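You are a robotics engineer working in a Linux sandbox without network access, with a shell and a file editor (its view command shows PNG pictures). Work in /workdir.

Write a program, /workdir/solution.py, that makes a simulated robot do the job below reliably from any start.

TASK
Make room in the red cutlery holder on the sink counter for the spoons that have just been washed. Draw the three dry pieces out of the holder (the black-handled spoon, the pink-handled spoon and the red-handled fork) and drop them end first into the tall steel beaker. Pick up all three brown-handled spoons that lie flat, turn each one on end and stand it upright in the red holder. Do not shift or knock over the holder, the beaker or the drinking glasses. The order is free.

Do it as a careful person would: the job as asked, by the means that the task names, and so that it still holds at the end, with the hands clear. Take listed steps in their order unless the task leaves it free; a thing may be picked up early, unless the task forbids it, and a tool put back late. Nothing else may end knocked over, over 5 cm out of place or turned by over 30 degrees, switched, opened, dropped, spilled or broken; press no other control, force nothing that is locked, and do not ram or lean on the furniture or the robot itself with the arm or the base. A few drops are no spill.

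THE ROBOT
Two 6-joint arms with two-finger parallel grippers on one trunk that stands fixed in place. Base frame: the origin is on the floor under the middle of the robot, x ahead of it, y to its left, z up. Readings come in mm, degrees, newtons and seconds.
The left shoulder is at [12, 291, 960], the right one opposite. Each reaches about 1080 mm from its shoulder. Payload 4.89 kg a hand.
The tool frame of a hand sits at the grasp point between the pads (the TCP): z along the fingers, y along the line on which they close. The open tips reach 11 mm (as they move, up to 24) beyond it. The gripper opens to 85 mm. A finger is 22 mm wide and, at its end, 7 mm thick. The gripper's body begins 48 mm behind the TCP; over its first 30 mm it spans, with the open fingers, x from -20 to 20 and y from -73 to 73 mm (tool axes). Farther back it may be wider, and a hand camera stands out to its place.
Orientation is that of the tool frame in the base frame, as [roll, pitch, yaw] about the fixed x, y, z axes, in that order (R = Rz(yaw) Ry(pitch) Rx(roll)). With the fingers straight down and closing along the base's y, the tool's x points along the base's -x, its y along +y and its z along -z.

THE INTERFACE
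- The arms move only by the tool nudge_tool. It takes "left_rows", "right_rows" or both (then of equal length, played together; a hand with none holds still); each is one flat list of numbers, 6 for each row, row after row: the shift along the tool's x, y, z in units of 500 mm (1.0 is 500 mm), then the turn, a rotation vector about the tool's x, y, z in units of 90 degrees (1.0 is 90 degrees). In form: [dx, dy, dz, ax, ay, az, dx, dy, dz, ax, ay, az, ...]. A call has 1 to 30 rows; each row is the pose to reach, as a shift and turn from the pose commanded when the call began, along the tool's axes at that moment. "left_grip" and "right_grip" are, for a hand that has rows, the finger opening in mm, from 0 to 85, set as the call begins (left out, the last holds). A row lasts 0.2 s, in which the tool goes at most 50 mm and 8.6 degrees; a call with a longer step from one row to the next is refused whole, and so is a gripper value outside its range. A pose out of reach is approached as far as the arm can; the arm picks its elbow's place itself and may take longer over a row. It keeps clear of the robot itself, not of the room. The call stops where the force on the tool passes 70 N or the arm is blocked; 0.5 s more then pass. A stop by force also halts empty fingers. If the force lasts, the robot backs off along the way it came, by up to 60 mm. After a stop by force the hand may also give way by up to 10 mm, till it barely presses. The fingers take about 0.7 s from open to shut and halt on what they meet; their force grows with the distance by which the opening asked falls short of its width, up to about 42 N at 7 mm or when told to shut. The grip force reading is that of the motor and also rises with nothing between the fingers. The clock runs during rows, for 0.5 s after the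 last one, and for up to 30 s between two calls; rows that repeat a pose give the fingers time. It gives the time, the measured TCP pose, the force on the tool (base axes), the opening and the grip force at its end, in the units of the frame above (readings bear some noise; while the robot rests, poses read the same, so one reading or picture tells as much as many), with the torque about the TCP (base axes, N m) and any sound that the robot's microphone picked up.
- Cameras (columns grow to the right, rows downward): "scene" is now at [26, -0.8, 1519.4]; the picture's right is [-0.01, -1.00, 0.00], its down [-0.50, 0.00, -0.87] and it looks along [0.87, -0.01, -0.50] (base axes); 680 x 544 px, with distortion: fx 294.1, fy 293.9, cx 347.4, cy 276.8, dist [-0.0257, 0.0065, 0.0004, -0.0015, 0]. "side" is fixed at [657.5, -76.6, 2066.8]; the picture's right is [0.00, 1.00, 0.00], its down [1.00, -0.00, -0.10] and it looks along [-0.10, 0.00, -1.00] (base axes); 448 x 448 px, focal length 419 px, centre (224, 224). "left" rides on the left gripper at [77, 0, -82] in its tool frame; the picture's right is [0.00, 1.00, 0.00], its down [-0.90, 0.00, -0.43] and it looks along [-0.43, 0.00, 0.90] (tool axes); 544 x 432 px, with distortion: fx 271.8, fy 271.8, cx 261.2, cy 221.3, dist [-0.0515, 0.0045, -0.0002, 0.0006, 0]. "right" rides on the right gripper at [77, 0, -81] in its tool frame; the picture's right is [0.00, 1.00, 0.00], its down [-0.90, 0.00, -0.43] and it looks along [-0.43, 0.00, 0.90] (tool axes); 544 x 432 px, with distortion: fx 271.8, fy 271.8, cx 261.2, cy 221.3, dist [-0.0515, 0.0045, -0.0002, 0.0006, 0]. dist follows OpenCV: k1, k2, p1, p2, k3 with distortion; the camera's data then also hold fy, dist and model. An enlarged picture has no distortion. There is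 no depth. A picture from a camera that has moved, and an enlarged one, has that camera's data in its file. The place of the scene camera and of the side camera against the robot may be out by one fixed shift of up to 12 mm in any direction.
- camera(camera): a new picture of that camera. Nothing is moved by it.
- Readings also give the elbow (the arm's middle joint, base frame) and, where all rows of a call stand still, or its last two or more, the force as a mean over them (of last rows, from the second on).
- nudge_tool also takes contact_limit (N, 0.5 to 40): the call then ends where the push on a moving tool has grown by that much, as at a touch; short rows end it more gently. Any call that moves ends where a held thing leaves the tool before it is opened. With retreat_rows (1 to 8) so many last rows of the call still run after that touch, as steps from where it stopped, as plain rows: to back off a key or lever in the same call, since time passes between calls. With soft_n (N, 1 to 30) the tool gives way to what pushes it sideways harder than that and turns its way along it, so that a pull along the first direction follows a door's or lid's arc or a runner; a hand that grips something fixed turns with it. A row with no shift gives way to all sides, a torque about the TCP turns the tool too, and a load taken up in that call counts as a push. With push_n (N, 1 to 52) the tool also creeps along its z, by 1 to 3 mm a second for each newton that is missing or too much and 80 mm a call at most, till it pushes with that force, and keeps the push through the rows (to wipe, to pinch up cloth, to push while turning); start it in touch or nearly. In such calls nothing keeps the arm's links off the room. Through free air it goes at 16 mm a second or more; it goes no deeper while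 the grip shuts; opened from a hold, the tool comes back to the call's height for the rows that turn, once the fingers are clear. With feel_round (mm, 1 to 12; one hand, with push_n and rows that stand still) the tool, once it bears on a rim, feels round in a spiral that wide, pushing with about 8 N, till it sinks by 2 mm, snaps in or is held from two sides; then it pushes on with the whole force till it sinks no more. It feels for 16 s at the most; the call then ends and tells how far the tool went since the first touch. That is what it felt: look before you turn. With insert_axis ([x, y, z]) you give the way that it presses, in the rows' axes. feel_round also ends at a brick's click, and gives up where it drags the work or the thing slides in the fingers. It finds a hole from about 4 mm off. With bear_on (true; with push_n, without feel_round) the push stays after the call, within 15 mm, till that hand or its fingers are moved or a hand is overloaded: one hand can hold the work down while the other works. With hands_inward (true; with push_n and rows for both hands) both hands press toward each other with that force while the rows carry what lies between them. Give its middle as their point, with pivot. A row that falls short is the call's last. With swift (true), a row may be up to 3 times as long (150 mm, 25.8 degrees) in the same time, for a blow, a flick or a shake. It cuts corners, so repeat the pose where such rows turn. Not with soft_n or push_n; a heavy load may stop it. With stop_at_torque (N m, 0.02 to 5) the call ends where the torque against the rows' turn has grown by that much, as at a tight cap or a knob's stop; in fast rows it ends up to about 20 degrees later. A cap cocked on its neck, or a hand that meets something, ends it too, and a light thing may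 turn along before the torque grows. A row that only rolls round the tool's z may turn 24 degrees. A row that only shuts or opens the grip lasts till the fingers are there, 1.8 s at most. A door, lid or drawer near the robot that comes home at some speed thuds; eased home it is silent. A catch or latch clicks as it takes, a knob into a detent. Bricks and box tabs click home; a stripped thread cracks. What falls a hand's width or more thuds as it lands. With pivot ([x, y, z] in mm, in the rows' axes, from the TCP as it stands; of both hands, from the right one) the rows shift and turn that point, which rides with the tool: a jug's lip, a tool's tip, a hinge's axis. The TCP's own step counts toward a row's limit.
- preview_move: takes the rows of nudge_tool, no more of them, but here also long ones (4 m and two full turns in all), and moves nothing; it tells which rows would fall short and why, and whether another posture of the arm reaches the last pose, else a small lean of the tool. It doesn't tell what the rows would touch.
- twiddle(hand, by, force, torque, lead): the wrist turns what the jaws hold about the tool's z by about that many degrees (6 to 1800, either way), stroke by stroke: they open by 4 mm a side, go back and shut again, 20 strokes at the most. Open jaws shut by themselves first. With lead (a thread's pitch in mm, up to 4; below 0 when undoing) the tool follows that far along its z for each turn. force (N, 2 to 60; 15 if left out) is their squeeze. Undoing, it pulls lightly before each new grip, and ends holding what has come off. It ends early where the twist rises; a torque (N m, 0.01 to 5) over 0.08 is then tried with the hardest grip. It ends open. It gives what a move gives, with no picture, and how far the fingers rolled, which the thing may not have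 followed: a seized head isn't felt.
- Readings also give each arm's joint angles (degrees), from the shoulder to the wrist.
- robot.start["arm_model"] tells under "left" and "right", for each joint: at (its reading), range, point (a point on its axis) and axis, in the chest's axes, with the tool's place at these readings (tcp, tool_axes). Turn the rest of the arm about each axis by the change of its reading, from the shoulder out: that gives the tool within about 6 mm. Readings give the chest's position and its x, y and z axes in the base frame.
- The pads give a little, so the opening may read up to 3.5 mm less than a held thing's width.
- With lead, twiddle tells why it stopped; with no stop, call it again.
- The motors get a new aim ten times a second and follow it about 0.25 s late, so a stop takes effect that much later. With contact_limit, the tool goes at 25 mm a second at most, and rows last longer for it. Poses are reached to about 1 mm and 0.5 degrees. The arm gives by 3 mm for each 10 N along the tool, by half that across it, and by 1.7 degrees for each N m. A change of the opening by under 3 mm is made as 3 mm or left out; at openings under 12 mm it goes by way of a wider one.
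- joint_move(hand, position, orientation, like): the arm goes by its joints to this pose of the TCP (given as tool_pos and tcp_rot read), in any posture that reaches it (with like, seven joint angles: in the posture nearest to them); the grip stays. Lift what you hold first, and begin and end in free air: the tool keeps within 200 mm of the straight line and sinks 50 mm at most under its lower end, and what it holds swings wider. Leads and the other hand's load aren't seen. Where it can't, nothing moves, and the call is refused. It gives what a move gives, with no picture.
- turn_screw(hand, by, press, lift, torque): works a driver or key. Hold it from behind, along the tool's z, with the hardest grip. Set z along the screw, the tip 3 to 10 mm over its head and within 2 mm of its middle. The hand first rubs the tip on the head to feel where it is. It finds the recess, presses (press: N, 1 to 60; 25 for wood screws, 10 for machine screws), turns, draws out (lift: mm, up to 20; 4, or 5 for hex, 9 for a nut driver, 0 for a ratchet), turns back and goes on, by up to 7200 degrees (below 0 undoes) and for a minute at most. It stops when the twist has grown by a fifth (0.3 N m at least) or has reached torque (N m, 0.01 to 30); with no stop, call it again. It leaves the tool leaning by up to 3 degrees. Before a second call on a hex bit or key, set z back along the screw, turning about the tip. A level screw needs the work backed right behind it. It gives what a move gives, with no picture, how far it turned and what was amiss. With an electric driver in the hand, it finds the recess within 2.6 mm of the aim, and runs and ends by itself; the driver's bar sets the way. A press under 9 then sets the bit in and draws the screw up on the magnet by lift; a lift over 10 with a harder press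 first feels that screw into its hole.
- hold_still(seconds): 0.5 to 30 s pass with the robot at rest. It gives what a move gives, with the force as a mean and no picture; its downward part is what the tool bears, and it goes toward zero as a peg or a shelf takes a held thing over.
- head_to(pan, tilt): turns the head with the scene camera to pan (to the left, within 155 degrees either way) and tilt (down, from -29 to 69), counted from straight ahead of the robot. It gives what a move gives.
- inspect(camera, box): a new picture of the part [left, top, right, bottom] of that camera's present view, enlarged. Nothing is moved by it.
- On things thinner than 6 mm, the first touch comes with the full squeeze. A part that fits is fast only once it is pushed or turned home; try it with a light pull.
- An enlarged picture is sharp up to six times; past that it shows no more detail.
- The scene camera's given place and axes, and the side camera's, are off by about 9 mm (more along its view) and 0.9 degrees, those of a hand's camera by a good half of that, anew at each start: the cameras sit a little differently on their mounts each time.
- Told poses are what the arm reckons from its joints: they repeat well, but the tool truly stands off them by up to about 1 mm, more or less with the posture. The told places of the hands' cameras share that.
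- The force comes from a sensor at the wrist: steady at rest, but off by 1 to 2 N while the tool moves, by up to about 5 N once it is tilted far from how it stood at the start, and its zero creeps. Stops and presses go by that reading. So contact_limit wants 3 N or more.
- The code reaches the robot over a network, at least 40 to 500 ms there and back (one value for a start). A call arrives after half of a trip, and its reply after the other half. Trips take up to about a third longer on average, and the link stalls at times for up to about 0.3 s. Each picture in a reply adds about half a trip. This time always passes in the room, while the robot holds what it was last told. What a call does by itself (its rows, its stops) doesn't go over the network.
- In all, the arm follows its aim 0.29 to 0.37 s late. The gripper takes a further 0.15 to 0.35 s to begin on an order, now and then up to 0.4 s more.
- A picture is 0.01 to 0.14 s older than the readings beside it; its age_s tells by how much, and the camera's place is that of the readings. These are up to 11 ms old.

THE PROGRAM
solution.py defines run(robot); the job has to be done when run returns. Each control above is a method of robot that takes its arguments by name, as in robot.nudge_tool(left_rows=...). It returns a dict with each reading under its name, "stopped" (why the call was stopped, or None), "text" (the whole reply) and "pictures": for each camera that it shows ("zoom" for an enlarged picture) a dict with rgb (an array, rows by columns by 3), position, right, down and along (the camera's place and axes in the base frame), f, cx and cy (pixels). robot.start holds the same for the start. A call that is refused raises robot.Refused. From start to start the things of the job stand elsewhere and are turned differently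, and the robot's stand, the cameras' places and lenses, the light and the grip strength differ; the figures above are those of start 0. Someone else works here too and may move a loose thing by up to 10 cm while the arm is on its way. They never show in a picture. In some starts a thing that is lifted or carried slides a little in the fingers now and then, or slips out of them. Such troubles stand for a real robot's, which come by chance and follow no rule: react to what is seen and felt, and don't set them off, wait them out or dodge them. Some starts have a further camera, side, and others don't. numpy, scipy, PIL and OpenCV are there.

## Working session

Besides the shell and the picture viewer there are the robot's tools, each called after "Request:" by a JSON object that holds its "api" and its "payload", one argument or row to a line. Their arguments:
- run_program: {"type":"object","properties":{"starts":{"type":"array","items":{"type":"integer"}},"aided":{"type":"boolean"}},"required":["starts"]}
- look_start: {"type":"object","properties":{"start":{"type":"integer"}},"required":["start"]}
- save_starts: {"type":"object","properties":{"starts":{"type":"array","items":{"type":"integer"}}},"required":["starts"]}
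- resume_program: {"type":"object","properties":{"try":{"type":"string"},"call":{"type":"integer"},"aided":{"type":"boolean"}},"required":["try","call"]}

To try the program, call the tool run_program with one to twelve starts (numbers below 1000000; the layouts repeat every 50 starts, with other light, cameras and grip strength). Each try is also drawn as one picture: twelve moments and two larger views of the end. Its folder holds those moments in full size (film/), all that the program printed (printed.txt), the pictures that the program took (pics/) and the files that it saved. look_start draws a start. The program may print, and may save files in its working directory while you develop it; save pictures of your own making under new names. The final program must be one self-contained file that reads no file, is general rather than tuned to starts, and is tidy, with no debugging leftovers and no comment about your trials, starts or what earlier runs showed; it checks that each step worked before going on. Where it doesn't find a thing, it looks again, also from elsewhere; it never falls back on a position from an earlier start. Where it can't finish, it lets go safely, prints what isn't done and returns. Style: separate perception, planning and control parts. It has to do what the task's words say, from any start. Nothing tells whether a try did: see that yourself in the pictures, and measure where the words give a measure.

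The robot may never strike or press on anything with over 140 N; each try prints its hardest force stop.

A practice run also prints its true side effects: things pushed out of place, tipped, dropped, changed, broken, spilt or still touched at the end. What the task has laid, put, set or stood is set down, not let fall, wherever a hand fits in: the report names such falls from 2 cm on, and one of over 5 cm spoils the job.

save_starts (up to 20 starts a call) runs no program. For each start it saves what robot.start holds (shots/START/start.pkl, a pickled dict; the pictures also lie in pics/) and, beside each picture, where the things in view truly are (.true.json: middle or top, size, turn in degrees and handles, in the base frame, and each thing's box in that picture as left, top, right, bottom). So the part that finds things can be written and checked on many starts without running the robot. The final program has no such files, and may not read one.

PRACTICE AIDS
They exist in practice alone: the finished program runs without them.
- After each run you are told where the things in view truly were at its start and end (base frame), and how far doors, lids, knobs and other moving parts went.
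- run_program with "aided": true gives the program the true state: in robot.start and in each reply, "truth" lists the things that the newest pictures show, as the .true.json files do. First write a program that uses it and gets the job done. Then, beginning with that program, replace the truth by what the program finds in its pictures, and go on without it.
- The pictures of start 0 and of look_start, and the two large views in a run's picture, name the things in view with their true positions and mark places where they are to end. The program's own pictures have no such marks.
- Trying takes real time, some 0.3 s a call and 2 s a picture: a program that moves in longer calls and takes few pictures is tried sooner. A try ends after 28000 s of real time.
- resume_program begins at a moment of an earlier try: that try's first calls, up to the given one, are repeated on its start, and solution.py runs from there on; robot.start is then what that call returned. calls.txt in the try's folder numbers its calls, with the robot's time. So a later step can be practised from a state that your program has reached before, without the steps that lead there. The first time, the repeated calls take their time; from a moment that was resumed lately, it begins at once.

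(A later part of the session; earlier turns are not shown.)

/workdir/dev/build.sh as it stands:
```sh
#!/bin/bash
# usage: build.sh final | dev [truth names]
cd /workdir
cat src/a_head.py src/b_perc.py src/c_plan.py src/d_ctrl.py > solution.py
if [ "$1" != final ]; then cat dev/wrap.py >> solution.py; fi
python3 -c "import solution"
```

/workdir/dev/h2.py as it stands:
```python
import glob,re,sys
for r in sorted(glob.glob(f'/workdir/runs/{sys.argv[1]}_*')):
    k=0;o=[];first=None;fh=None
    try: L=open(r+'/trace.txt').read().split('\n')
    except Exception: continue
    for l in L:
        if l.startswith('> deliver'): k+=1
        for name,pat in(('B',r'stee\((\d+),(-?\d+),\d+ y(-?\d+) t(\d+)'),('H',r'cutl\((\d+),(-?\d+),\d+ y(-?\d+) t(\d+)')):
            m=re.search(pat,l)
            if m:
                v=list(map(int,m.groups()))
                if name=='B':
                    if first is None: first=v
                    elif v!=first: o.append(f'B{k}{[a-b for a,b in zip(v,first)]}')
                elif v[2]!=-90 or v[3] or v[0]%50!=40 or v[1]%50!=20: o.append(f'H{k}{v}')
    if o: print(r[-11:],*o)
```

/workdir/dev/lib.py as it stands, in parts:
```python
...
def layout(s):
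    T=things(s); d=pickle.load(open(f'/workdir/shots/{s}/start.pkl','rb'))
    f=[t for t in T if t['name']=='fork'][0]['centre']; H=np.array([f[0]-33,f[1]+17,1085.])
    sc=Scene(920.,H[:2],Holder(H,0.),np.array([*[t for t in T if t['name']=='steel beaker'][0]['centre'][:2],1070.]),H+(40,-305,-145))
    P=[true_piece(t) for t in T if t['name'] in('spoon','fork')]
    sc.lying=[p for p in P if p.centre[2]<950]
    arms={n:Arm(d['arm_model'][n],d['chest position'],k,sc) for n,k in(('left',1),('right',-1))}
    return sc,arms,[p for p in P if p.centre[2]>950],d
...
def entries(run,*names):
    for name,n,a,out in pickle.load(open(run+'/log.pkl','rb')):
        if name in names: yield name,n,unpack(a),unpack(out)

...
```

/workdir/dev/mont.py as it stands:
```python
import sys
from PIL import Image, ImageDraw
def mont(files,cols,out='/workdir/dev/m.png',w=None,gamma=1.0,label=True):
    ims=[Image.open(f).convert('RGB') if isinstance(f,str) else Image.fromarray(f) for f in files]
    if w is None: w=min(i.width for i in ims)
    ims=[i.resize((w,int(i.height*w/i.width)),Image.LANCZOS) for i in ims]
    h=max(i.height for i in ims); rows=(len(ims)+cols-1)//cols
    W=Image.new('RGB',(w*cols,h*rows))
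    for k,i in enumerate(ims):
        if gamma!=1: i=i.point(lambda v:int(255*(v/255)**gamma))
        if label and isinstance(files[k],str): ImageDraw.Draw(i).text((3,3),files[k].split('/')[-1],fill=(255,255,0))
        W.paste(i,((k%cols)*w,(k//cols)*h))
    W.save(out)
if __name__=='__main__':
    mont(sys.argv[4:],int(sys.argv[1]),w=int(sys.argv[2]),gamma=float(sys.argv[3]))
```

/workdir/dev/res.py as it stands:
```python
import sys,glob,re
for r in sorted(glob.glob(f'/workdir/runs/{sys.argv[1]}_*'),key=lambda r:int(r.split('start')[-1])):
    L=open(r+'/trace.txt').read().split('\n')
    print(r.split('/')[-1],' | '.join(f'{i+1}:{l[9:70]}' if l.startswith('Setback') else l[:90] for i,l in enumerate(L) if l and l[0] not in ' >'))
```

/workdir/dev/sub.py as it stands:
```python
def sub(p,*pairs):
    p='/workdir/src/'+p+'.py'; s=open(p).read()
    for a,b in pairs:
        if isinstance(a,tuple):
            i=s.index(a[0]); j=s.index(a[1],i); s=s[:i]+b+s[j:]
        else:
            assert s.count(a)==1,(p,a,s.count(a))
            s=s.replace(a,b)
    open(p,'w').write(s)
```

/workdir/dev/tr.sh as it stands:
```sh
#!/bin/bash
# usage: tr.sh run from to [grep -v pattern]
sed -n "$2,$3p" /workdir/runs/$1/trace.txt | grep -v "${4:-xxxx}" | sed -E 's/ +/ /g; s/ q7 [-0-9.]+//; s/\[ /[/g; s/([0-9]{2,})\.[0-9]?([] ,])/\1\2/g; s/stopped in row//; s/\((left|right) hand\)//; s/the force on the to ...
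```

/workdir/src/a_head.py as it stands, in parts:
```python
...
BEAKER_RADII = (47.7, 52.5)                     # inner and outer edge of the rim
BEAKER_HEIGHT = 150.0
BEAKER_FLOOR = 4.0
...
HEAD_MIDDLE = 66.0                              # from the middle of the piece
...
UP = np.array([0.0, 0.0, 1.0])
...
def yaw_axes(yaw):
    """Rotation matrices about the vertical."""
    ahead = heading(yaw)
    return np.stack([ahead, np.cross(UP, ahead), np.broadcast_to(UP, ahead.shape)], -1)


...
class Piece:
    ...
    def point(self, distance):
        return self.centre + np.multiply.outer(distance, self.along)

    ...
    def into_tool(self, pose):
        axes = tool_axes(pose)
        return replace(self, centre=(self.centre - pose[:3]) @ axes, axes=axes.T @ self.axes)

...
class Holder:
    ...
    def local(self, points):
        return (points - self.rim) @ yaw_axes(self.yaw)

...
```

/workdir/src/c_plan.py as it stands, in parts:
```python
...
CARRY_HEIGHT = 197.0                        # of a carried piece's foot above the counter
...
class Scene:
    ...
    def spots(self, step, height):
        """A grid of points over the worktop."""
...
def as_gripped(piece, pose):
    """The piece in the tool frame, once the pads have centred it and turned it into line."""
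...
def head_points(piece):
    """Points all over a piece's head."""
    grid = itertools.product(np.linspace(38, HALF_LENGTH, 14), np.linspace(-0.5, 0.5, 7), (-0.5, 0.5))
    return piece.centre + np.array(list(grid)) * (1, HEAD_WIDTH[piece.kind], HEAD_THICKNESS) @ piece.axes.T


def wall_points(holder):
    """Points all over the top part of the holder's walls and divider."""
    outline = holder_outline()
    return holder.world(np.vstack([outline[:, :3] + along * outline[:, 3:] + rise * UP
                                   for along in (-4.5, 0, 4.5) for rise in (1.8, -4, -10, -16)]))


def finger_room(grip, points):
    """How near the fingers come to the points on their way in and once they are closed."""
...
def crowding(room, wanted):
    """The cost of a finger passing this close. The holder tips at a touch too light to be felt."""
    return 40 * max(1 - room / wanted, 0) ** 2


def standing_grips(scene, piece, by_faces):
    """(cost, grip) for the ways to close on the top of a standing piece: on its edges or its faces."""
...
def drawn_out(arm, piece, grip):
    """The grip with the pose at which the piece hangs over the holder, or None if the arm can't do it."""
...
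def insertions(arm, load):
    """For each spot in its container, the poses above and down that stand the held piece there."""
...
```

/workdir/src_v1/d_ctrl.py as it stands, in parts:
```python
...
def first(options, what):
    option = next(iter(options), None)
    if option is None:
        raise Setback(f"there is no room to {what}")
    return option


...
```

```bash
cd /workdir && cp -r src src_v4 && cat > dev/e1.py <<'EOF'
from sub import sub
sub('c_plan',
(('def drawing_plans','def spacing'),'''def drawing_plans(arm, pieces):
    """(piece, grip) for the standing pieces, the best first.

    A good piece is clearly seen and in front; a good grip leaves the fingers room and suits the beaker.
    These checks take time, so each is made only when a grip leads without it.
    """
    scene = arm.scene
    pieces = sorted(pieces, key=lambda piece: scene.holder.local(piece.point(HEAD_MIDDLE - 20))[0])
    walls, heads = wall_points(scene.holder), np.array([head_points(piece) for piece in pieces])
    order, served = itertools.count(), set()
    queue = sorted((cost + 4 * k + 200 * max(0.72 - piece.score, 0), next(order), 0, k, by_faces, grip)
                   for (k, piece), by_faces in itertools.product(enumerate(pieces), (False, True))
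                   for cost, grip in standing_grips(scene, piece, by_faces))
    while queue:
        cost, _, checks, k, by_faces, grip = heapq.heappop(queue)
        if (k, by_faces) in served:
            continue
        if checks == 0:
            others = np.delete(heads, k, axis=0).reshape(-1, 3)
            cost += crowding(finger_room(grip, others), 3.0) + crowding(finger_room(grip, walls), 2.5)
        elif checks == 1:
            grip = drawn_out(arm, pieces[k], grip)
            if grip is None:
                continue
            cost += 0 if any(insertions(arm, as_gripped(pieces[k], grip.at))) else 40
        else:
            served.add((k, by_faces))
            yield pieces[k], grip
        heapq.heappush(queue, (cost, next(order), checks + 1, k, by_faces, grip))


'''),
('''    leans = (8, 12) if count else (12, 8)
    for spot in spots[count:] + spots[:count]:
        ways = []
        for lean, yaw in itertools.product(leans, arm.side * np.array([30, 15, 45, 0, 60, 75, 90, -15, -30])):
            over = rim + yaw_axes(yaw) @ spot - BEAKER_HEIGHT * UP
            ways.append((over + CARRY_HEIGHT * UP, over + BEAKER_FLOOR * UP, yaw, (lean, 0)))
        yield ways
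''','''    leans = (8, 12, 16, 20) if count else (12, 8, 16, 20)
    yaws = arm.side * np.array([30, 15, 45, 0, 60, 75, 90, -15, -30])
    for ahead, aside in spots[count:] + spots[:count]:
        ways = []
        for lean, yaw in itertools.product(leans, yaws):
            farthest = BEAKER_RADII[0] - 14 - BEAKER_HEIGHT * math.tan(math.radians(lean))
            over = rim + yaw_axes(yaw) @ (min(ahead, farthest), aside, -BEAKER_HEIGHT)
            ways.append((over + CARRY_HEIGHT * UP, over + BEAKER_FLOOR * UP, yaw, (lean, 0)))
        yield ways
'''),
('spots = [(2, -7, 0), (2, 10, 0), (-14, 0, 0), (-6, -18, 0), (-6, 18, 0)]','spots = [(2, -7), (2, 10), (-14, 0), (-6, -18), (-6, 18)]'),
)
EOF
cd dev && python3 e1.py && cat > s12.py <<'EOF'
from lib import *
r='/workdir/runs/025_start65'
for name,n,a,out in entries(r,'find_standing'):
    sc,arms,st,d=layout(15); sc.holder=a[1]; sc.counter=a[1].rim[2]-165; A=arms['right']; sc.beaker[2]=sc.counter+150
    t0=time.time()
    for p,g in itertools.islice(drawing_plans(A,out),2):
        L=as_gripped(p,g.at); i=next(insertions(A,L),None)
        print(n,p.centre,g.at,g.after,i,round(time.time()-t0,1))
    break
r='/workdir/runs/025_start63'
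for name,n,a,out in entries(r,'find_held'):
    v,prior,pivot=a
    print(n,round(np.linalg.norm(prior.point(-92.5)-pivot),1),round(np.linalg.norm(out.point(-92.5)-pivot),1),round(out.score,2))
EOF
python3 s12.py; W=200 ./tr.sh 025_start63 1 400 | grep -B12 -A6 'no room' | head -90
```

```text
29 [ 790.3   51.3 1009.8] [ 809.4   51.2 1104.8   -4.    -0.8   59. ] [ 765.5   33.3 1304.1  -14.     0.    82. ] (array([ 489.1, -208.3, 1304.1,  -15. ,    0. ,   82. ]), array([ 552.2, -225.2, 1106.5,  -15. ,    0. ,   62. ])) 0.6
29 [ 803.1   88.7 1011.9] [ 820.7   93.2 1114.1   14.1   -0.1   52. ] [ 767.9  109.4 1311.5    4.1    0.    71.2] (array([ 514. , -215. , 1311.5,  -15. ,    0. ,   71.2]), array([ 553.5, -225.5, 1117.7,  -15. ,    0. ,   59.2])) 1.1
33 184.5 185.9 0.67
39 185.9 186.9 0.72
56 180.5 175.0 0.53
62 175.0 181.1 0.64
79 181.2 181.4 0.7
85 181.4 181.7 0.68
106 158.8 161.6 0.59
108 161.6 161.6 0.63
152 159.3 154.4 0.48
171 160.4 153.4 0.5
190 159.3 155.5 0.53
192 155.5 160.3 0.53
229 160.2 163.7 0.58
231 163.7 164.8 0.69
 #144 t375 l [615 313 958 127 -0.1 -31] o 45 F [1.6, -0.2, 0.7] 
 #145 t378 l [615 312 947 127 -0.1 -31] o 45 F [2.1, -0.1, 1.2]  9 : TOUCH
 #146 t379 l [614 311 949 126 0.3 -32] o 45 F [1.6, 0.0, 0.3] 
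 #147 t381 l [614 312 949 126 0.3 -32] o 30 F [1.4, -0.2, 0.4] 
 #148 t382 l [615 313 989 127 -0.2 -31] o 30 F [1.9, -0.2, -0.1] 
> deliver
 #149 t386 l [613 184 1090 71 0. 6.4] o 30 F [-0.5, 0.4, -0.3] 
 #150 t390 l [610 20 1116 0. -0.4 55] o 30 F [-0.1, -0.2, -0.4] 
 T spoo(630,18,1039 y30 t93 f946)
 find_holder 0.7s [740 19 1086] y0.3 
 T spoo(629,19,1039 y30 t93 f946)
 find_held 0.5s spoonB[629 18 1044] y26 e86 s0.48 was spoonB[629 20 1039] y11 e88 s0.60
Setback: there is no room to put the piece in
> lay_down
 #153 t396 l [602 21 1086 76 -0.1 20] o 30 F [-1.4, 0.2, -0.2] 
 #154 t399 l [597 22 994 120 0.3 -30] o 30 F [1.7, 0.1, 0.7] 
 #155 t401 l [597 22 962 120 -0.2 -30] o 30 F [1.5, 0.2, 0.3] 
 #156 t404 l [597 23 946 120 0. -30] o 30 F [1.0, 0.1, 2.2]  11 : TOUCH
 #157 t406 l [597 23 946 120 -0.1 -30] o 39 F [1.4, -0.1, 0.7] 
--
 #163 t424 l [597 22 958 121 0.1 -31] o 46 F [1.7, 0.0, 0.9] 
 #164 t426 l [597 21 944 121 0. -31] o 46 F [1.4, -0.2, 1.4]  10 : TOUCH
 #165 t428 l [596 23 946 121 0.2 -32] o 46 F [1.6, -0.1, 0.5] 
 #166 t429 l [596 23 946 121 0.2 -32 ] o 30 F [1.1, -0.1, 0.5] 
 #167 t431 l [596 22 989 122 -0.2 -32] o 30 F [1.7, -0.1, 0.0] 
> deliver
 #168 t435 l [602 20 1092 66 0. 7.7] o 30 F [-0.5, 0.1, -0.4] 
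 #169 t439 l [608 19 1117 -0. 0.1 55] o 29 F [-0.3, -0.3, 0.0] 
 T spoo(630,19,1039 y-170 t90 f946)
 find_holder 0.7s [739 19 1086] y0.2 
 T spoo(630,19,1039 y-171 t90 f946)
 find_held 0.4s spoonB[629 18 1046] y9 e89 s0.50 was spoonB[626 19 1038] y-3 e87 s0.57
Setback: there is no room to put the piece in
> lay_down
 #172 t444 l [608 18 1088 75 0.1 20] o 29 F [-1.1, 0.0, 0.1] 
 #173 t448 l [598 23 992 120 -0.2 -33] o 29 F [1.7, 0.2, 0.7] 
 #174 t450 l [598 23 961 120 -0.3 -33] o 29 F [1.9, -0.1, 0.5] 
 #175 t453 l [598 23 946 120 0. -33] o 29 F [1.8, -0.4, 1.9]  11 : TOUCH
 #176 t455 l [598 23 946 119 0.1 -33] o 38 F [1.7, 0.0, 0.8] 
```

```bash
cd /workdir/dev && python3 - <<'EOF'
from sub import sub
sub('c_plan',('PINCH_POINT) < 155:','PINCH_POINT) < 148:'))
EOF
cat > s12.py <<'EOF'
from lib import *
r='/workdir/runs/025_start63'
sc,arms,st,d=layout(13)
for name,n,a,out in entries(r,'find_held'):
    v,prior,pivot=a
    if n<100: continue
    L=out.into_tool(v.hand_pose)
    print(n,round(np.linalg.norm(out.point(-92.5)-pivot),1),[ (i[1][3:]) for i in insertions(arms['left'],L)])
EOF
python3 s12.py
```

```text
106 161.6 [array([ 0. ,  2.8, 48.4]), array([ 0. , -2.8, 48.4]), array([ 8. , -7.1, 44.4])]
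108 161.6 [array([ 0. ,  2.8, 48.4]), array([ 0. , -2.8, 48.4]), array([ 8. , -7.1, 44.4])]
152 154.4 [array([16. , -2.8, 45.5]), array([16. , -7.1, 45.5])]
171 153.4 [array([16. , -2.8, 46.4]), array([24. , -7.1, 46.4])]
190 155.5 [array([16. , -2.8, 46.1]), array([16. , -7.1, 50.1])]
192 160.3 [array([ 0. ,  2.8, 45. ]), array([ 0. , -2.8, 45. ]), array([16. , -7.1, 52. ])]
229 163.7 [array([ 0. ,  2.8, 48.8]), array([ 0. , -2.8, 48.8]), array([ 0. ,  7.1, 45.8]), array([ 0. , -7.1, 45.8])]
231 164.8 [array([ 0. ,  2.8, 48.9]), array([ 0. , -2.8, 48.9]), array([ 0. ,  7.1, 45.9]), array([ 0. , -7.1, 45.9])]
```

```bash
cd /workdir/dev && (timeout 560 python3 t4.py 0 > t4_0.txt 2>&1 & timeout 560 python3 t4.py 1 > t4_1.txt 2>&1; wait); cat t4_0.txt t4_1.txt | sort -n | cut -c1-170; cd .. && dev/build.sh dev; awk 'length>105{print FILENAME":"FNR": "length}' src/*.py
```

```text
0 v270/25r0.4x143>-30 >-30 >-30 r32(-19,-48) rT150d56 r32(-19,48) l24(-30,34) 14
1 v240/25r0.4x155>-30 >-30 >-30 r32(-19,-48) l32(-19,48) lT60d0 l32(-11,32) 18
2 v240/25r0.4x154>-30 >-30 >-30 r32(-19,-48) l32(-19,48) lT90d0 l32(-11,32) 15
3 v240/25r0.4x186>-30 >-30 >-30 r32(-19,-48) r32(-19,48) l32(-11,32) 14
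4 v240/25r0.5x131>-30 >-30 >-30 r32(-19,-48) r32(-19,48) lT-120d0 l32(-11,32) 20
5 v270/25r0.5x125>-30 >-30 >-30 rT90d0 r32(-19,-48) rT150d56 r32(-19,48) lT30d51 l32(-11,32) 18
6 v240/25r0.4x146>-30 >-30 >-30 r32(-19,-48) l32(-19,48) lT-150d38 l32(-11,32) 18
7 v240/25r0.4x151>-30 >-30 >-30 r32(-19,-48) l32(-19,48) lT-150d56 l32(-11,32) 17
8 v270/25r0.4x141>-30 >-30 >-30 r32(-19,-48) rT150d56 r32(-19,48) lT-60d41 l32(-11,32) 18
9 v270/25r0.6x116>-45 >-30 >-30 r32(-19,-48) l32(-19,48) lT-150d56 l32(-11,32) 16
10 v240/25r0.5x135>-30 >-30 >-30 r32(-19,-48) l32(-19,48) rT-180d0 r32(-11,-32) 16
11 v270/25r0.6x114>-30 >-30 >-30 r32(-19,-48) l32(-19,48) lT-150d56 l32(-11,32) 17
12 v270/25r0.5x131>-30 >-30 >-30 rT90d0 r32(-19,-48) rT150d56 r32(-19,48) lT120d0 l32(-11,32) 21
13 v240/25r0.3x164>-15 >-30 >-15 r32(-19,-48) l32(-19,48) lT-150d98 l32(-11,32) 16
14 v240/25r0.5x137>-15 >-15 >-30 rT90d54 r32(-19,-48) rT-60d98 r32(-19,48) lT-60d0 l32(-11,32) 21
15 v240/25r0.5x131>-15 >-15 >-30 rT60d0 r32(-19,-48) rT150d56 r32(-19,48) lT-30d70 l32(-11,32) 21
16 v210/25r0.3x204>-30 >-30 >-30 r32(-19,-48) l32(-19,48) lT-150d56 l32(-11,32) 17
17 v270/25r0.5x121>-15 >-15 >-30 l32(-19,48) lT60d181 l32(-19,-48) lT60d283 l32(-11,32) 19
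18 v270/25r0.5x122>-30 >-30 >-30 r32(-19,-48) rT-90d0 r32(-19,48) lT60d49 l32(-11,32) 16
19 v270/25r0.4x145>-30 >-30 >-30 r32(-19,-48) l32(-19,48) lT-150d56 l32(-11,32) 18
20 v240/25r0.4x162>-30 >-30 >-30 r32(-19,-48) r32(-19,48) rT90d0 r32(-11,-32) 18
21 v240/25r0.5x139>-15 >-30 >-30 l32(-19,48) l32(-19,-48) lT60d0 l32(-11,32) 16
22 v240/25r0.4x146>-30 >-30 >-30 r32(-19,-48) l32(-19,48) rT60d7 r32(-11,-32) 16
23 v240/25r0.3x174>-30 >-30 >-30 l32(-19,48) lT-120d75 l32(-19,-48) rT30d0 r32(-11,-32) 18
24 v270/25r0.6x109>-45 >-45 >-30 r32(-19,-48) rT-60d0 r32(-19,48) lT60d0 l32(-11,32) 16
25 v270/25r0.5x121>-30 >-30 >-30 r32(-19,-48) rT-60d0 r32(-19,48) lT120d0 l32(-11,32) 18
26 v240/25r0.3x167>-30 >-30 >-30 r32(-19,-48) l32(-19,48) lT150d0 l32(-11,32) 15
27 v270/25r0.5x137>-30 >-30 >-30 rT120d0 r32(-19,-48) rT150d41 r32(-19,48) lT30d0 l32(-11,32) 18
28 v240/25r0.5x167>-45 >-30 >-45 r32(-19,-48) rT90d78 r32(-19,48) lT60d0 l32(-11,32) 18
29 v240/25r0.3x179>-15 >-15 >-30 l32(-19,48) lT60d181 l32(-19,-48) lT120d63 l32(-11,32) 20
src/b_perc.py:177: 106
src/b_perc.py:309: 106
src/b_perc.py:350: 107
src/b_perc.py:357: 107
src/b_perc.py:374: 106
src/b_perc.py:402: 106
src/b_perc.py:473: 107
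src/c_plan.py:16: 108
src/c_plan.py:290: 109
src/c_plan.py:297: 106
src/c_plan.py:333: 107
src/c_plan.py:386: 106
src/d_ctrl.py:504: 107
```

Request:
{"api": "run_program", "payload": {
  "starts": [67,68,70,71,72,73,74,76],
  "aided": true
}}

```text
start 67: the program ran to its end; ended at 435 s after 205 calls; force stops 0; side effects: none; picture: runs/026_start67/film.png
truly, at the start (base frame, mm): spoon middle [791.0, 1.0, 1011.0], turned -1.0 degrees; steel beaker middle [611.0, -123.0, 995.0], turned 8.0 degrees; fork middle [823.0, 3.0, 1016.0], turned 0.0 degrees; spoon middle [804.0, 38.0, 1013.0], turned 16.0 degrees; spoon middle [715.0, 193.0, 927.0], turned 168.0 degrees; cutlery holder top [790.0, 20.0, 924.0], turned -90.0 degrees; spoon middle [580.0, 60.0, 924.0], turned 0.0 degrees; spoon middle [555.0, -22.0, 924.0], turned -7.0 degrees
truly, at the end (base frame, mm): spoon middle [632.0, -137.0, 1015.0], turned -19.0 degrees; steel beaker middle [611.0, -123.0, 995.0], turned 8.0 degrees; fork middle [619.0, -129.0, 1015.0], turned -30.0 degrees; spoon middle [633.0, -121.0, 1015.0], turned -20.0 degrees; spoon middle [812.0, 68.0, 1014.0], turned -1.0 degrees; cutlery holder top [790.0, 20.0, 924.0], turned -90.0 degrees; spoon middle [816.0, -26.0, 1015.0], turned 6.0 degrees; spoon middle [805.0, 51.0, 1014.0], turned -3.0 degrees
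Done.

start 68: the program ran to its end; ended at 447 s after 205 calls; force stops 0; side effects: none; picture: runs/026_start68/film.png
truly, at the start (base frame, mm): spoon middle [791.0, -49.0, 1011.0], turned -1.0 degrees; steel beaker middle [612.0, -404.0, 995.0], turned -115.0 degrees; fork middle [823.0, -47.0, 1016.0], turned 0.0 degrees; spoon middle [804.0, -11.0, 1013.0], turned 16.0 degrees; spoon middle [639.0, 379.0, 927.0], turned 75.0 degrees; spoon middle [594.0, 32.0, 924.0], turned 179.0 degrees; spoon middle [639.0, -218.0, 924.0], turned -70.0 degrees
truly, at the end (base frame, mm): spoon middle [630.0, -421.0, 1015.0], turned -28.0 degrees; steel beaker middle [612.0, -404.0, 995.0], turned -115.0 degrees; fork middle [620.0, -410.0, 1014.0], turned -34.0 degrees; spoon middle [634.0, -405.0, 1015.0], turned -36.0 degrees; spoon middle [806.0, 2.0, 1015.0], turned 0.0 degrees; cutlery holder top [790.0, -30.0, 924.0], turned -90.0 degrees; spoon middle [811.0, -77.0, 1014.0], turned 5.0 degrees; spoon middle [816.0, 17.0, 1015.0], turned 0.0 degrees
truly, parts that move: kitchen tap handle turns from 0 (shut) to 90 (open) degrees: -0 at the start, -0 to -0 on the way, -0 at the end
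Done.

start 70: the program ran to its end; ended at 463 s after 199 calls; force stops 0; side effects: none; picture: runs/026_start70/film.png
truly, at the start (base frame, mm): spoon middle [841.0, -49.0, 1011.0], turned -1.0 degrees; steel beaker middle [611.0, -397.0, 995.0], turned 100.0 degrees; fork middle [873.0, -47.0, 1016.0], turned 0.0 degrees; spoon middle [854.0, -12.0, 1013.0], turned 16.0 degrees; spoon middle [769.0, 118.0, 927.0], turned 167.0 degrees; cutlery holder top [840.0, -30.0, 924.0], turned -90.0 degrees; spoon middle [667.0, -166.0, 924.0], turned 9.0 degrees; spoon middle [607.0, -19.0, 924.0], turned 106.0 degrees
truly, at the end (base frame, mm): spoon middle [633.0, -396.0, 1015.0], turned -29.0 degrees; steel beaker middle [611.0, -397.0, 995.0], turned 100.0 degrees; fork middle [621.0, -400.0, 1015.0], turned -27.0 degrees; spoon middle [631.0, -412.0, 1015.0], turned -22.0 degrees; spoon middle [866.0, 18.0, 1015.0], turned 0.0 degrees; cutlery holder top [840.0, -30.0, 924.0], turned -90.0 degrees; spoon middle [856.0, -62.0, 1014.0], turned 0.0 degrees; spoon middle [865.0, -78.0, 1015.0], turned 0.0 degrees
Setback: a spoon slipped out of the fingers
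Setback: the fingers closed to 0 mm instead of 30 mm
Done.

start 71: the program ran to its end; ended at 448 s after 203 calls; force stops 0; side effects: none; picture: runs/026_start71/film.png
truly, at the start (base frame, mm): spoon middle [791.0, 51.0, 1011.0], turned -1.0 degrees; steel beaker middle [538.0, -255.0, 995.0], turned -175.0 degrees; fork middle [823.0, 53.0, 1016.0], turned 0.0 degrees; spoon middle [804.0, 88.0, 1013.0], turned 16.0 degrees; spoon middle [708.0, 325.0, 927.0], turned 79.0 degrees; spoon middle [516.0, 163.0, 924.0], turned -80.0 degrees; spoon middle [592.0, -52.0, 924.0], turned 27.0 degrees
truly, at the end (base frame, mm): spoon middle [561.0, -260.0, 1013.0], turned -64.0 degrees; steel beaker middle [538.0, -255.0, 995.0], turned -175.0 degrees; fork middle [534.0, -258.0, 1010.0], turned -20.0 degrees; spoon middle [545.0, -253.0, 1009.0], turned 17.0 degrees; spoon middle [811.0, 116.0, 1014.0], turned -4.0 degrees; spoon middle [816.0, 25.0, 1015.0], turned 5.0 degrees; spoon middle [805.0, 99.0, 1014.0], turned -2.0 degrees
Setback: something was in the way 79 mm above the goal
Done.

start 72: the program ran to its end; ended at 491 s after 206 calls; force stops 0; side effects: none; picture: runs/026_start72/film.png
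truly, at the start (base frame, mm): spoon middle [741.0, -49.0, 1011.0], turned -1.0 degrees; steel beaker middle [495.0, -376.0, 995.0], turned -149.0 degrees; fork middle [773.0, -47.0, 1016.0], turned 0.0 degrees; spoon middle [754.0, -12.0, 1013.0], turned 16.0 degrees; spoon middle [684.0, 228.0, 927.0], turned -123.0 degrees; spoon middle [523.0, -6.0, 924.0], turned 140.0 degrees; spoon middle [500.0, -182.0, 924.0], turned 21.0 degrees
truly, at the end (base frame, mm): spoon middle [515.0, -393.0, 1015.0], turned -40.0 degrees; steel beaker middle [495.0, -376.0, 995.0], turned -149.0 degrees; fork middle [503.0, -381.0, 1015.0], turned -30.0 degrees; spoon middle [512.0, -381.0, 1015.0], turned -30.0 degrees; spoon middle [762.0, 18.0, 1014.0], turned -1.0 degrees; spoon middle [761.0, -78.0, 1014.0], turned 1.0 degrees; spoon middle [755.0, -62.0, 1014.0], turned 2.0 degrees
Setback: something was in the way 79 mm above the goal
Done.

start 73: the program ran to its end; ended at 553 s after 239 calls; force stops 0; side effects: none; picture: runs/026_start73/film.png
truly, at the start (base frame, mm): spoon middle [791.0, -49.0, 1011.0], turned -1.0 degrees; steel beaker middle [573.0, -344.0, 995.0], turned -29.0 degrees; fork middle [823.0, -47.0, 1016.0], turned 0.0 degrees; spoon middle [804.0, -11.0, 1013.0], turned 16.0 degrees; spoon middle [638.0, 193.0, 927.0], turned 39.0 degrees; cutlery holder top [790.0, -30.0, 924.0], turned -90.0 degrees; spoon middle [557.0, 20.0, 924.0], turned -15.0 degrees; spoon middle [613.0, -133.0, 924.0], turned 61.0 degrees
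truly, at the end (base frame, mm): spoon middle [591.0, -363.0, 1015.0], turned -30.0 degrees; steel beaker middle [573.0, -344.0, 995.0], turned -29.0 degrees; fork middle [582.0, -348.0, 1015.0], turned -29.0 degrees; spoon middle [597.0, -340.0, 1015.0], turned -19.0 degrees; spoon middle [816.0, 19.0, 1015.0], turned 0.0 degrees; cutlery holder top [790.0, -30.0, 924.0], turned -90.0 degrees; spoon middle [812.0, -75.0, 1014.0], turned 7.0 degrees; spoon middle [805.0, -56.0, 1014.0], turned 12.0 degrees
Setback: the fingers closed to 0 mm instead of 30 mm
Done.

start 74: the program ran to its end; ended at 543 s after 239 calls; force stops 0; side effects: none; picture: runs/026_start74/film.png
truly, at the start (base frame, mm): spoon middle [741.0, -49.0, 1011.0], turned -1.0 degrees; steel beaker middle [549.0, -470.0, 995.0], turned 103.0 degrees; fork middle [773.0, -47.0, 1016.0], turned 0.0 degrees; spoon middle [754.0, -12.0, 1013.0], turned 16.0 degrees; spoon middle [658.0, 384.0, 927.0], turned 85.0 degrees; cutlery holder top [740.0, -30.0, 924.0], turned -90.0 degrees; spoon middle [575.0, -205.0, 924.0], turned -90.0 degrees; spoon middle [530.0, -54.0, 924.0], turned 167.0 degrees
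truly, at the end (base frame, mm): spoon middle [561.0, -491.0, 1014.0], turned -42.0 degrees; steel beaker middle [549.0, -470.0, 995.0], turned 103.0 degrees; fork middle [559.0, -472.0, 1015.0], turned -30.0 degrees; spoon middle [569.0, -476.0, 1015.0], turned -50.0 degrees; spoon middle [756.0, 3.0, 1015.0], turned 3.0 degrees; cutlery holder top [740.0, -30.0, 924.0], turned -90.0 degrees; spoon middle [766.0, 16.0, 1015.0], turned -5.0 degrees; spoon middle [766.0, -76.0, 1015.0], turned 0.0 degrees
truly, parts that move: kitchen tap handle turns from 0 (shut) to 90 (open) degrees: -0 at the start, -0 to -0 on the way, -0 at the end; kitchen tap spout turns from -30 (shut) to 30 (open) degrees: 0 at the start, 0 to 0 on the way, 0 at the end
Setback: a spoon slipped out of the fingers
Setback: a spoon slipped out of the fingers
Done.

start 76: the program ran to its end; ended at 877 s after 353 calls; force stops 0; side effects: none; picture: runs/026_start76/film.png
truly, at the start (base frame, mm): spoon middle [741.0, 1.0, 1011.0], turned -1.0 degrees; steel beaker middle [516.0, -293.0, 995.0], turned -77.0 degrees; fork middle [773.0, 3.0, 1016.0], turned 0.0 degrees; spoon middle [754.0, 39.0, 1013.0], turned 16.0 degrees; spoon middle [679.0, 356.0, 927.0], turned 143.0 degrees; spoon middle [550.0, 32.0, 924.0], turned -129.0 degrees; spoon middle [543.0, -113.0, 924.0], turned -24.0 degrees
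truly, at the end (base frame, mm): spoon middle [536.0, -309.0, 1015.0], turned -28.0 degrees; steel beaker middle [516.0, -293.0, 995.0], turned -77.0 degrees; fork middle [541.0, -293.0, 1015.0], turned -29.0 degrees; spoon middle [755.0, -15.0, 1014.0], turned -7.0 degrees; spoon middle [757.0, 70.0, 1012.0], turned -1.0 degrees; spoon middle [765.0, -26.0, 1015.0], turned 3.0 degrees; spoon middle [740.0, 43.0, 1010.0], turned -2.0 degrees
truly, parts that move: kitchen tap handle turns from 0 (shut) to 90 (open) degrees: -0 at the start, -0 to -0 on the way, -0 at the end; kitchen tap spout turns from -30 (shut) to 30 (open) degrees: 0 at the start, 0 to 0 on the way, 0 at the end
Setback: a spoon slipped out of the fingers
Setback: a spoon slipped out of the fingers
Setback: the spoon does not show clearly in the fingers
Setback: the spoon does not show clearly in the fingers
Setback: the spoon does not show clearly in the fingers
Setback: a spoon slipped out of the fingers
Setback: a spoon slipped out of the fingers
Not done: a dry spoon is not in the beaker
```

```bash
cd /workdir && python3 dev/res.py 026; python3 dev/h2.py 026; W=170 dev/tr.sh 026_start76 26 215 'find_holder'
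```

```text
026_start67 Done.
026_start68 Done.
026_start70 35:a spoon slipped out of the fingers | 137:the fingers closed to 0 mm instead of 30 mm | Done.
026_start71 82:something was in the way 79 mm above the goal | Done.
026_start72 81:something was in the way 79 mm above the goal | Done.
026_start73 138:the fingers closed to 0 mm instead of 30 mm | Done.
026_start74 35:a spoon slipped out of the fingers | 233:a spoon slipped out of the fingers | Done.
026_start76 37:a spoon slipped out of the fingers | 50:a spoon slipped out of the fingers | 70:the spoon does not show clearly in the fingers | 75:the spoon does not show clearly in the fingers | 79:the spoon does not show clearly in the fingers | 242:a spoon slipped out of the fingers | 257:a spoon slipped out of the fingers | Not done: a dry spoon is not in the beaker
> draw
 #26 t54 r [608 -13 1092 5.9 -0.2 65] o 85 F [-2.8, 4.4, 0.2] 
 #28 t57 r [614 36 1134 -7.7 0. 47] o 85 F [-1.7, 2.6, -0.3] 
 find_standing 3.4s spoon[752 38 1012] y16 e70 s0.89; spoon[739 1.2 1010] y-2 e66 s0.85 
 #30 t63 r [614 36 1134 -7.5 0.1 47] o 39 F [-1.6, 2.3, -0.4] 
 #31 t65 r [741 -0.5 1148 -0.1 0.5 51] o 39 F [-2.9, 3.4, 0.2] 
 #32 t69 r [762 0.4 1107 -0.1 1. 52] o 39 F [-2.4, 3.1, 0.0] 
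 #33 t70 r [762 0.4 1107 -0.1 1. 52] o 30 F [-2.4, 3.4, -0.1] 
 #34 t72 r [750 -4.2 1170 -2.5 0.8 58] o 0.0 F [-2.7, 3.7, -0.9]  5 : the held thing left the tool; the commanded pose is now the measured one 
Setback: a spoon slipped out of the fingers
> draw
 #35 t74 r [608 -12 1092 6.3 0.2 65] o 85 F [-2.4, 4.2, 0.1] 
 T spoo(762,1,1016 y-6 t80 f924)
 #37 t77 r [615 36 1134 -8. -0.2 47] o 85 F [-1.2, 3.6, -1.2] 
 find_standing 3.3s spoon[752 38 1013] y15 e71 s0.89; spoon[759 1.5 1016] y-12 e81 s0.82 
 #39 t83 r [615 36 1134 -7.9 -0.2 47] o 38 F [-1.3, 2.9, -0.8] 
 #40 t85 r [739 -7. 1150 8.5 3.3 51] o 38 F [-2.4, 3.5, -0.7] 
 #41 t88 r [760 -3.6 1108 8.4 3.2 51] o 38 F [-2.3, 3.4, 0.1] 
 #42 t90 r [760 -3.7 1107 8.4 3.1 52] o 30 F [-2.6, 4.0, -0.1] 
 #43 t92 r [751 -7.9 1165 5.7 2.3 54] o 0.0 F [-2.7, 3.8, -1.3]  5 : the held thing left the tool; the commanded pose is now the measured one 
Setback: a spoon slipped out of the fingers
> draw
 #44 t95 r [633 94 1123 -34 0.1 52] o 85 F [-1.4, 2.4, 0.1] 
 T spoo(765,4,1016 y-6 t82 f924)
 #46 t98 r [604 31 1088 -4.8 0. 67] o 85 F [-3.2, 4.2, -0.2] 
 #48 t101 r [618 -2.2 1138 10 -0.2 45] o 85 F [-2.1, 3.1, -0.4] 
 find_standing 4.9s spoon[752 38 1011] y14 e69 s0.80; spoon[761 3.2 1017] y-4 e82 s0.65 
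 #50 t113 r [618 -2.3 1138 10 -0.2 45] o 39 F [-2.5, 2.9, -0.4] 
 #51 t119 r [599 -1.2 1099 -106 0. 29] o 39 F [1.0, -1.7, -0.1] 
 #52 t123 r [611 -1.7 1132 123 0.3 12] o 39 F [-0.9, -0.5, 0.3] 
 #53 t128 r [759 31 1154 34 -0.2 37] o 39 F [-2.3, 2.3, -0.4] 
 #54 t131 r [777 43 1111 34 0.2 38] o 39 F [-1.8, 2.6, -0.8] 
 #55 t133 r [777 43 1112 34 0.2 38] o 31 F [-2.0, 2.9, -0.5] 
 #56 t137 r [727 53 1311 44 -0.1 57] o 30 F [-2.9, 3.8, -0.4] 
> deliver
 T spoo(732,68,1211 y-64 t90 f1117)
 find_held 0.3s None was spoon[735 61 1209] y63 e90 s0.80
Setback: the spoon does not show clearly in the fingers
 #58 t138 r [727 53 1332 44 -0.1 57] o 30 F [-2.9, 3.3, -0.7] 
> deliver
 T spoo(732,68,1231 y-63 t90 f1137)
 find_held 0.4s None was spoon[735 61 1229] y63 e90 s0.80
Setback: the spoon does not show clearly in the fingers
> deliver
 T spoo(732,68,1231 y-64 t90 f1137)
 find_held 0.3s None was spoon[735 61 1229] y63 e90 s0.80
Setback: the spoon does not show clearly in the fingers
> lay_down
 #61 t149 r [590 -0.8 1241 140 -0.2 0.2] o 30 F [-0.7, 0.2, 0.0] 
 #62 t154 r [619 159 980 -165 0.1 -31] o 30 F [-1.7, 1.9, -0.4] 
 #63 t156 r [620 159 950 -165 0.1 -31] o 29 F [-1.8, 1.9, -0.2] 
 #64 t158 r [620 159 949 -165 0. -31] o 29 F [-1.9, 2.0, 0.0]  3 : TOUCH
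 #65 t159 r [620 159 949 -165 0.1 -31] o 38 F [-1.6, 1.7, -0.3] 
 #66 t160 r [620 160 982 -165 0.1 -31] o 38 F [-1.8, 2.2, -1.1] 
> draw
 #67 t165 r [565 70 1029 -70 0.3 22 ] o 85 F [-0.1, 0.0, -0.7] 
 #68 t169 r [608 -13 1092 6.3 0.2 65] o 85 F [-3.6, 4.4, -1.1] 
 T spoo(720,178,927 y-168 t0 f923) spoo(616,-5,924 y-130 t0 f920)
 #70 t172 r [616 37 1135 -7.8 0.1 47] o 85 F [-2.0, 2.3, -1.5] 
 find_standing 3.6s spoon[762 3.9 1017 ] y-12 e81 s0.75 
 #72 t179 r [633 93 1122 -34 -0.3 52] o 85 F [-1.6, 1.8, -0.6] 
 #74 t182 r [605 30 1088 -4.4 0. 67] o 85 F [-2.6, 4.3, 0.3] 
 #76 t185 r [618 -2.6 1137 10 -0.1 45] o 85 F [-1.7, 3.6, -1.4] 
 find_standing 4.9s spoon[763 -6.1 1016] y41 e79 s0.66 
 #78 t196 r [606 -66 1121 -112 -0.3 27 ] o 85 F [0.6, -1.0, -0.2] 
 #79 t200 r [596 -128 1104 131 -0. 9.5] o 85 F [-0.3, 0.1, 0.1] 
 #80 t205 r [690 -119 1096 69 -0.3 55] o 85 F [-3.5, 2.4, 0.7] 
 #82 t209 r [606 -99 1113 34 0.2 67] o 85 F [-3.2, 3.6, 0.1] 
 #84 t212 r [637 -53 1133 35 0.1 47] o 85 F [-2.6, 2.9, -0.7] 
 find_standing 5.2s spoon[764 0.8 1017] y-2 e83 s0.58 
 #86 t223 r [647 -37 1193 119 -0.2 2.3] o 85 F [-0.8, 0.1, 0.4] 
 #87 t228 r [659 -16 1197 -115 -0.1 6.2] o 85 F [-0.5, -0.5, -0.1] 
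 #88 t232 r [671 7.8 1201 10 -0.1 9.6] o 85 F [-0.8, -0.1, 0.0] 
 #90 t235 r [739 19 1190 10 0.2 13] o 85 F [-0.8, 0.3, -0.3] 
 find_standing 3.7s 
 #92 t241 r [740 18 1190 10 0.2 13] o 39 F [-1.1, 0.6, -0.6] 
 #93 t243 r [740 2.8 1150 -3. 1.6 52 ] o 39 F [-2.6, 3.0, 0.1] 
 #94 t247 r [763 2.5 1107 -2.9 1.5 52 ] o 39 F [-2.4, 3.2, -0.1] 
 #95 t248 r [763 2.5 1107 -2.9 1. 52 ] o 30 F [-2.2, 3.2, 0.0] 
 #96 t252 r [723 -19 1299 -13 0.3 60] o 30 F [-2.3, 3.8, -1.0] 
> deliver
 T spoo(738,-22,1210 y-166 t91 f1117)
 find_held 0.3s spoon[737 -23 1207 ] y178 e89 s0.63 was spoon[735 -22 1210] y-144 e90 s0.75
 #98 t258 r [576 -189 1153 -119 -0.2 25 ] o 30 F [-0.5, -0.7, 0.4] 
 T spoo(595,-155,1072 y-120 t55 f994)
 find_beaker 0.3s [516 -292 1070] 
 #100 t263 r [504 -291 1302 -30 -0.2 60 ] o 30 F [-1.6, 2.5, -1.4] 
 T spoo(516,-298,1213 y158 t90 f1120)
 find_held 0.3s spoon[515 -299 1207] y58 e90 s0.74 was spoon[515 -299 1209] y87 e90 s0.63
 #102 t265 r [502 -291 1305 -29 0.3 59] o 30 F [-1.3, 2.2, -0.9] 
 #103 t270 r [519 -302 1214 -29 -0.2 54] o 30 F [-2.4, 2.3, -0.5] 
 #104 t274 r [536 -311 1124 -30 0.2 47] o 30 F [-2.6, 2.2, 0.0] 
 #105 t277 r [536 -312 1106 -30 0.2 47] o 30 F [-1.5, 2.0, 1.0]  12 : TOUCH
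 T spoo(533,-309,1015 y-32 t78 f924)
 find_beaker 0.3s None 
 #107 t280 r [536 -312 1106 -30 0.2 47] o 38 F [-1.7, 2.0, 0.1] 
 #108 t281 r [506 -293 1161 -30 0.2 47] o 38 F [-1.3, 2.6, -0.4] 
> draw
 #109 t285 r [610 -12 1092 5.4 0. 65] o 85 F [-3.4, 3.8, -0.4] 
 T spoo(536,-308,1015 y-28 t76 f924)
 #111 t288 r [615 37 1134 -8. -0.1 47] o 85 F [-2.1, 3.1, -0.8] 
 find_standing 3.6s fork[771 3. 1017 ] y-0 e81 s0.88 
 #113 t294 r [629 93 1122 -34 -0.1 52] o 85 F [-2.0, 1.8, -0.2] 
 #115 t298 r [605 31 1088 -4.7 0.2 67] o 85 F [-2.8, 3.9, 0.2] 
 #117 t301 r [618 -2.9 1138 10 0. 45] o 85 F [-2.6, 3.4, -1.4] 
 find_standing 4.6s fork[771 3.1 1016] y-1 e80 s0.74 
 #119 t311 r [606 -67 1121 -112 -0.1 27] o 85 F [0.4, -1.5, 0.3] 
 #120 t316 r [596 -127 1104 131 -0.1 9.7] o 85 F [-0.3, -0.5, 0.7] 
 #121 t320 r [688 -120 1097 70 -0.3 55] o 85 F [-2.9, 2.1, 0.9] 
 #123 t324 r [607 -100 1112 34 0.1 67] o 85 F [-3.6, 3.7, 0.1] 
 #125 t327 r [638 -53 1134 35 0.1 47] o 85 F [-2.5, 3.1, -0.8] 
 find_standing 5.2s fork[771 0.6 1016] y9 e80 s0.77 
 #127 t338 r [646 -38 1193 119 0. 2.4] o 85 F [-0.3, -0.3, 0.1] 
 #128 t343 r [659 -15 1197 -115 -0.1 5.8] o 85 F [-0.9, -0.9, -0.1] 
 #129 t347 r [672 7.5 1202 10 -0.2 9.5] o 85 F [-1.1, 0.2, -0.1] 
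 #131 t350 r [739 19 1190 9.9 0.1 13] o 85 F [-1.8, 0.3, 0.0] 
 find_standing 3.9s 
 #133 t356 r [739 18 1190 9.9 0.1 13] o 39 F [-1.3, 0.1, -0.7] 
 #134 t358 r [749 2.1 1152 0.6 0.2 51] o 39 F [-2.3, 3.2, 0.0] 
 #135 t361 r [772 3.2 1110 1. 0.1 52] o 39 F [-2.5, 3.4, -0.2] 
 #136 t363 r [772 3.1 1110 1. 0.1 52] o 19 F [-2.9, 3.1, -0.2] 
 #137 t366 r [723 -19 1302 -9.3 0. 60] o 19 F [-3.0, 3.7, -1.1] 
> deliver
 T fork(738,-22,1210 y168 t91 f1117)
 find_held 0.4s fork[737 -22 1209] y162 e89 s0.71 was fork[735 -21 1209] y-9 e90 s0.88
 #139 t372 r [576 -187 1152 -119 -0.1 24] o 19 F [0.0, -2.0, 0.3] 
 T fork(595,-153,1065 y-120 t58 f984)
 find_beaker 0.3s [516 -293 1070] 
 #141 t378 r [512 -277 1304 -30 -0. 60] o 19 F [-1.8, 2.6, -0.5] 
 T fork(527,-287,1208 y149 t93 f1115)
 find_held 0.4s fork[527 -287 1206] y146 e88 s0.69 was fork[523 -284 1210] y70 e90 s0.71
 #143 t380 r [512 -278 1308 -29 -0.2 57] o 19 F [-1.6, 2.4, -1.3] 
 #144 t384 r [523 -284 1216 -29 0. 53] o 19 F [-1.6, 2.6, -0.1] 
 #145 t389 r [534 -290 1129 -30 -0.3 49] o 19 F [-2.3, 2.0, 0.1] 
 #146 t391 r [535 -291 1114 -29 0.2 49] o 19 F [-2.1, 2.3, 1.3]  10 : TOUCH
 T spoo(536,-309,1015 y-27 t76 f924) fork(535,-290,1016 y-31 t82 f924)
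 find_beaker 0.3s None 
 #148 t393 r [535 -291 1114 -29 0.2 49] o 28 F [-1.9, 2.2, 0.1] 
 #149 t395 r [505 -273 1170 -29 0.2 49] o 28 F [-1.8, 1.7, -0.5] 
> draw
 #150 t398 r [608 -13 1092 6. -0.3 65] o 85 F [-3.4, 4.1, -0.8] 
 T spoo(536,-309,1015 y-28 t76 f924) fork(541,-293,1015 y-29 t77 f924)
 #152 t401 r [615 36 1134 -7.8 0.2 47] o 85 F [-2.2, 2.4, -1.1] 
 find_standing 1.6s 
 #154 t405 r [633 93 1122 -34 -0.2 52] o 85 F [-1.9, 1.7, -0.1] 
 #156 t409 r [605 31 1088 -5.3 0.3 67] o 85 F [-3.3, 4.7, -0.2] 
 #158 t412 r [618 -2.1 1138 10 -0.3 45] o 85 F [-2.5, 3.4, -0.9] 
 find_standing 2.1s 
 #160 t420 r [607 -66 1121 -112 -0.3 27] o 85 F [0.0, -1.2, 0.4] 
 #161 t424 r [596 -128 1103 131 -0.2 9.4] o 85 F [-0.6, -0.8, 0.0] 
 #162 t428 r [688 -118 1096 70 -0.2 55] o 85 F [-3.4, 2.7, 0.7] 
 #164 t432 r [607 -99 1113 34 0.3 67] o 85 F [-3.0, 4.0, 1.2] 
 #166 t435 r [638 -53 1133 35 0.2 47] o 85 F [-3.2, 2.8, 0.0] 
 find_standing 2.3s 
 #168 t444 r [647 -38 1194 118 -0.1 2. ] o 85 F [-0.8, -0.5, -0.3] 
```

```bash
cd /workdir && W=170 dev/tr.sh 026_start76 215 460 'find_holder\|^   #' | head -120
```

```text
 find_standing 1.7s 
> pick
> calibrate left
 calibrate 5.2s [-2.2 -1.6 -2.7 0.1 0.3 -0.2]; 920.1834836224524 
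> view_lying left spoonB[690 355 925 ] y144 e0 s0.73
 find_lying 1.2s spoonB[679 355 925] y143 e0 s0.79; spoonB[720 176 925] y-168 e0 s0.51 
Setback: a spoon slipped out of the fingers
> pick
> view_lying left spoonB[678 355 924] y143 e0 s0.79
 T spoo(677,357,927 y142 t0 f923)
 find_lying 1.2s spoonB[676 356 925] y143 e0 s0.70 
> deliver
Setback: a spoon slipped out of the fingers
> pick
> view_lying left spoonB[663 320 924] y132 e0 s0.70
 T spoo(662,369,927 y163 t179 f922)
 find_lying 1.2s spoonB[663 368 925] y164 e0 s0.69; spoonB[719 177 925] y-168 e0 s0.66 
 find_lying 1.2s spoonB[663 368 925] y163 e0 s0.70 
> deliver
 T spoo(629,20,1040 y-11 t93 f948)
 T spoo(629,20,1040 y-11 t93 f947)
 find_held 0.3s spoonB[628 19 1043] y-8 e86 s0.52 was spoonB[627 19 1038] y-5 e88 s0.70
 has_brown_handle 0.0s True 
 T spoo(736,-24,1205 y-153 t89 f1113)
 find_held 0.3s spoonB[736 -23 1204] y51 e89 s0.64 was spoonB[734 -24 1208] y-95 e90 s0.52
 T spoo(742,63,1016 y-15 t102 f924)
> pick
> view_lying left spoonB[562 25 925 ] y-127 e0 s0.77
 T spoo(756,65,1012 y-6 t110 f924)
 find_lying 1.3s spoonB[541 -110 925] y-25 e0 s0.85; spoonB[615 -3.7 925] y-130 e0 s0.82 
 find_lying 1.2s spoonB[542 -112 925] y-24 e0 s0.80; spoonB[721 178 925] y-168 e0 s0.80; spoonB[616 -4.3 925] y-130 e0 s0.77 
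> deliver
 T spoo(632,21,1039 y-176 t92 f946)
 find_held 0.3s spoonB[630 20 1035] y-175 e89 s0.61 was spoonB[626 20 1037] y-5 e87 s0.77
 has_brown_handle 0.0s True 
 T spoo(736,-23,1212 y87 t90 f1119)
 find_held 0.3s spoonB[734 -23 1210] y67 e90 s0.73 was spoonB[734 -23 1209] y58 e90 s0.61
 T spoo(755,-23,1017 y24 t83 f924)
> pick
> view_lying left spoonB[542 -112 925] y-24 e0 s0.80
 T spoo(766,-26,1015 y5 t77 f924)
 find_lying 1.2s spoonB[542 -112 925] y-24 e0 s0.59 
> lay_down
> pick
> view_lying left spoonB[542 -112 924] y126 e0 s0.59
 T spoo(543,-113,924 y126 t0 f920)
 find_lying 1.1s spoonB[543 -112 925] y126 e0 s0.74 
> deliver
 T spoo(627,20,1039 y-11 t88 f946)
 T spoo(627,20,1039 y-10 t88 f946)
 find_held 0.3s spoonB[625 20 1036] y-11 e88 s0.63 was spoonB[625 19 1038] y1 e88 s0.74
 has_brown_handle 0.0s True 
 T spoo(736,56,1212 y-119 t90 f1120)
 find_held 0.3s spoonB[735 55 1209] y-111 e89 s0.70 was spoonB[734 55 1209] y-95 e89 s0.63
 T spoo(757,70,1012 y-1 t110 f924) spoo(741,57,1017 y18 t83 f924)
> pick
> view_lying right spoon[721 178 925] y-168 e0 s0.80
 T spoo(766,-26,1015 y3 t77 f924) spoo(740,43,1010 y-2 t65 f923)
 find_lying 1.2s spoonB[721 178 925] y-168 e0 s0.84 
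> deliver
 T spoo(625,20,1039 y-13 t88 f947)
 find_held 0.3s spoon[625 19 1034] y-13 e87 s0.66 was spoon[625 19 1038] y-4 e88 s0.84
 has_brown_handle 0.0s True 
 T spoo(737,-16,1214 y-131 t90 f1121)
 find_held 0.3s spoonB[737 -17 1209] y-104 e90 s0.59 was spoonB[737 -16 1210] y-95 e90 s0.66
 T spoo(741,-17,1017 y-26 t83 f924)
> search_counter
 T spoo(755,-15,1014 y-7 t75 f924) spoo(765,-26,1015 y3 t77 f924)
 find_lying 3.4s spoonB[689 -227 925] y87 e0 s0.43; spoonB[534 -603 925] y-5 e0 s0.41 
 find_lying 1.2s 
 find_lying 1.3s 
 find_lying 1.3s 
 find_lying 1.3s 
 find_lying 1.3s 
 find_lying 1.3s 
 find_lying 1.3s 
 find_lying 1.3s 
 find_lying 1.3s 
 find_lying 1.3s 
 find_lying 1.2s 
 find_lying 1.3s 
Not done: a dry spoon is not in the beaker
```

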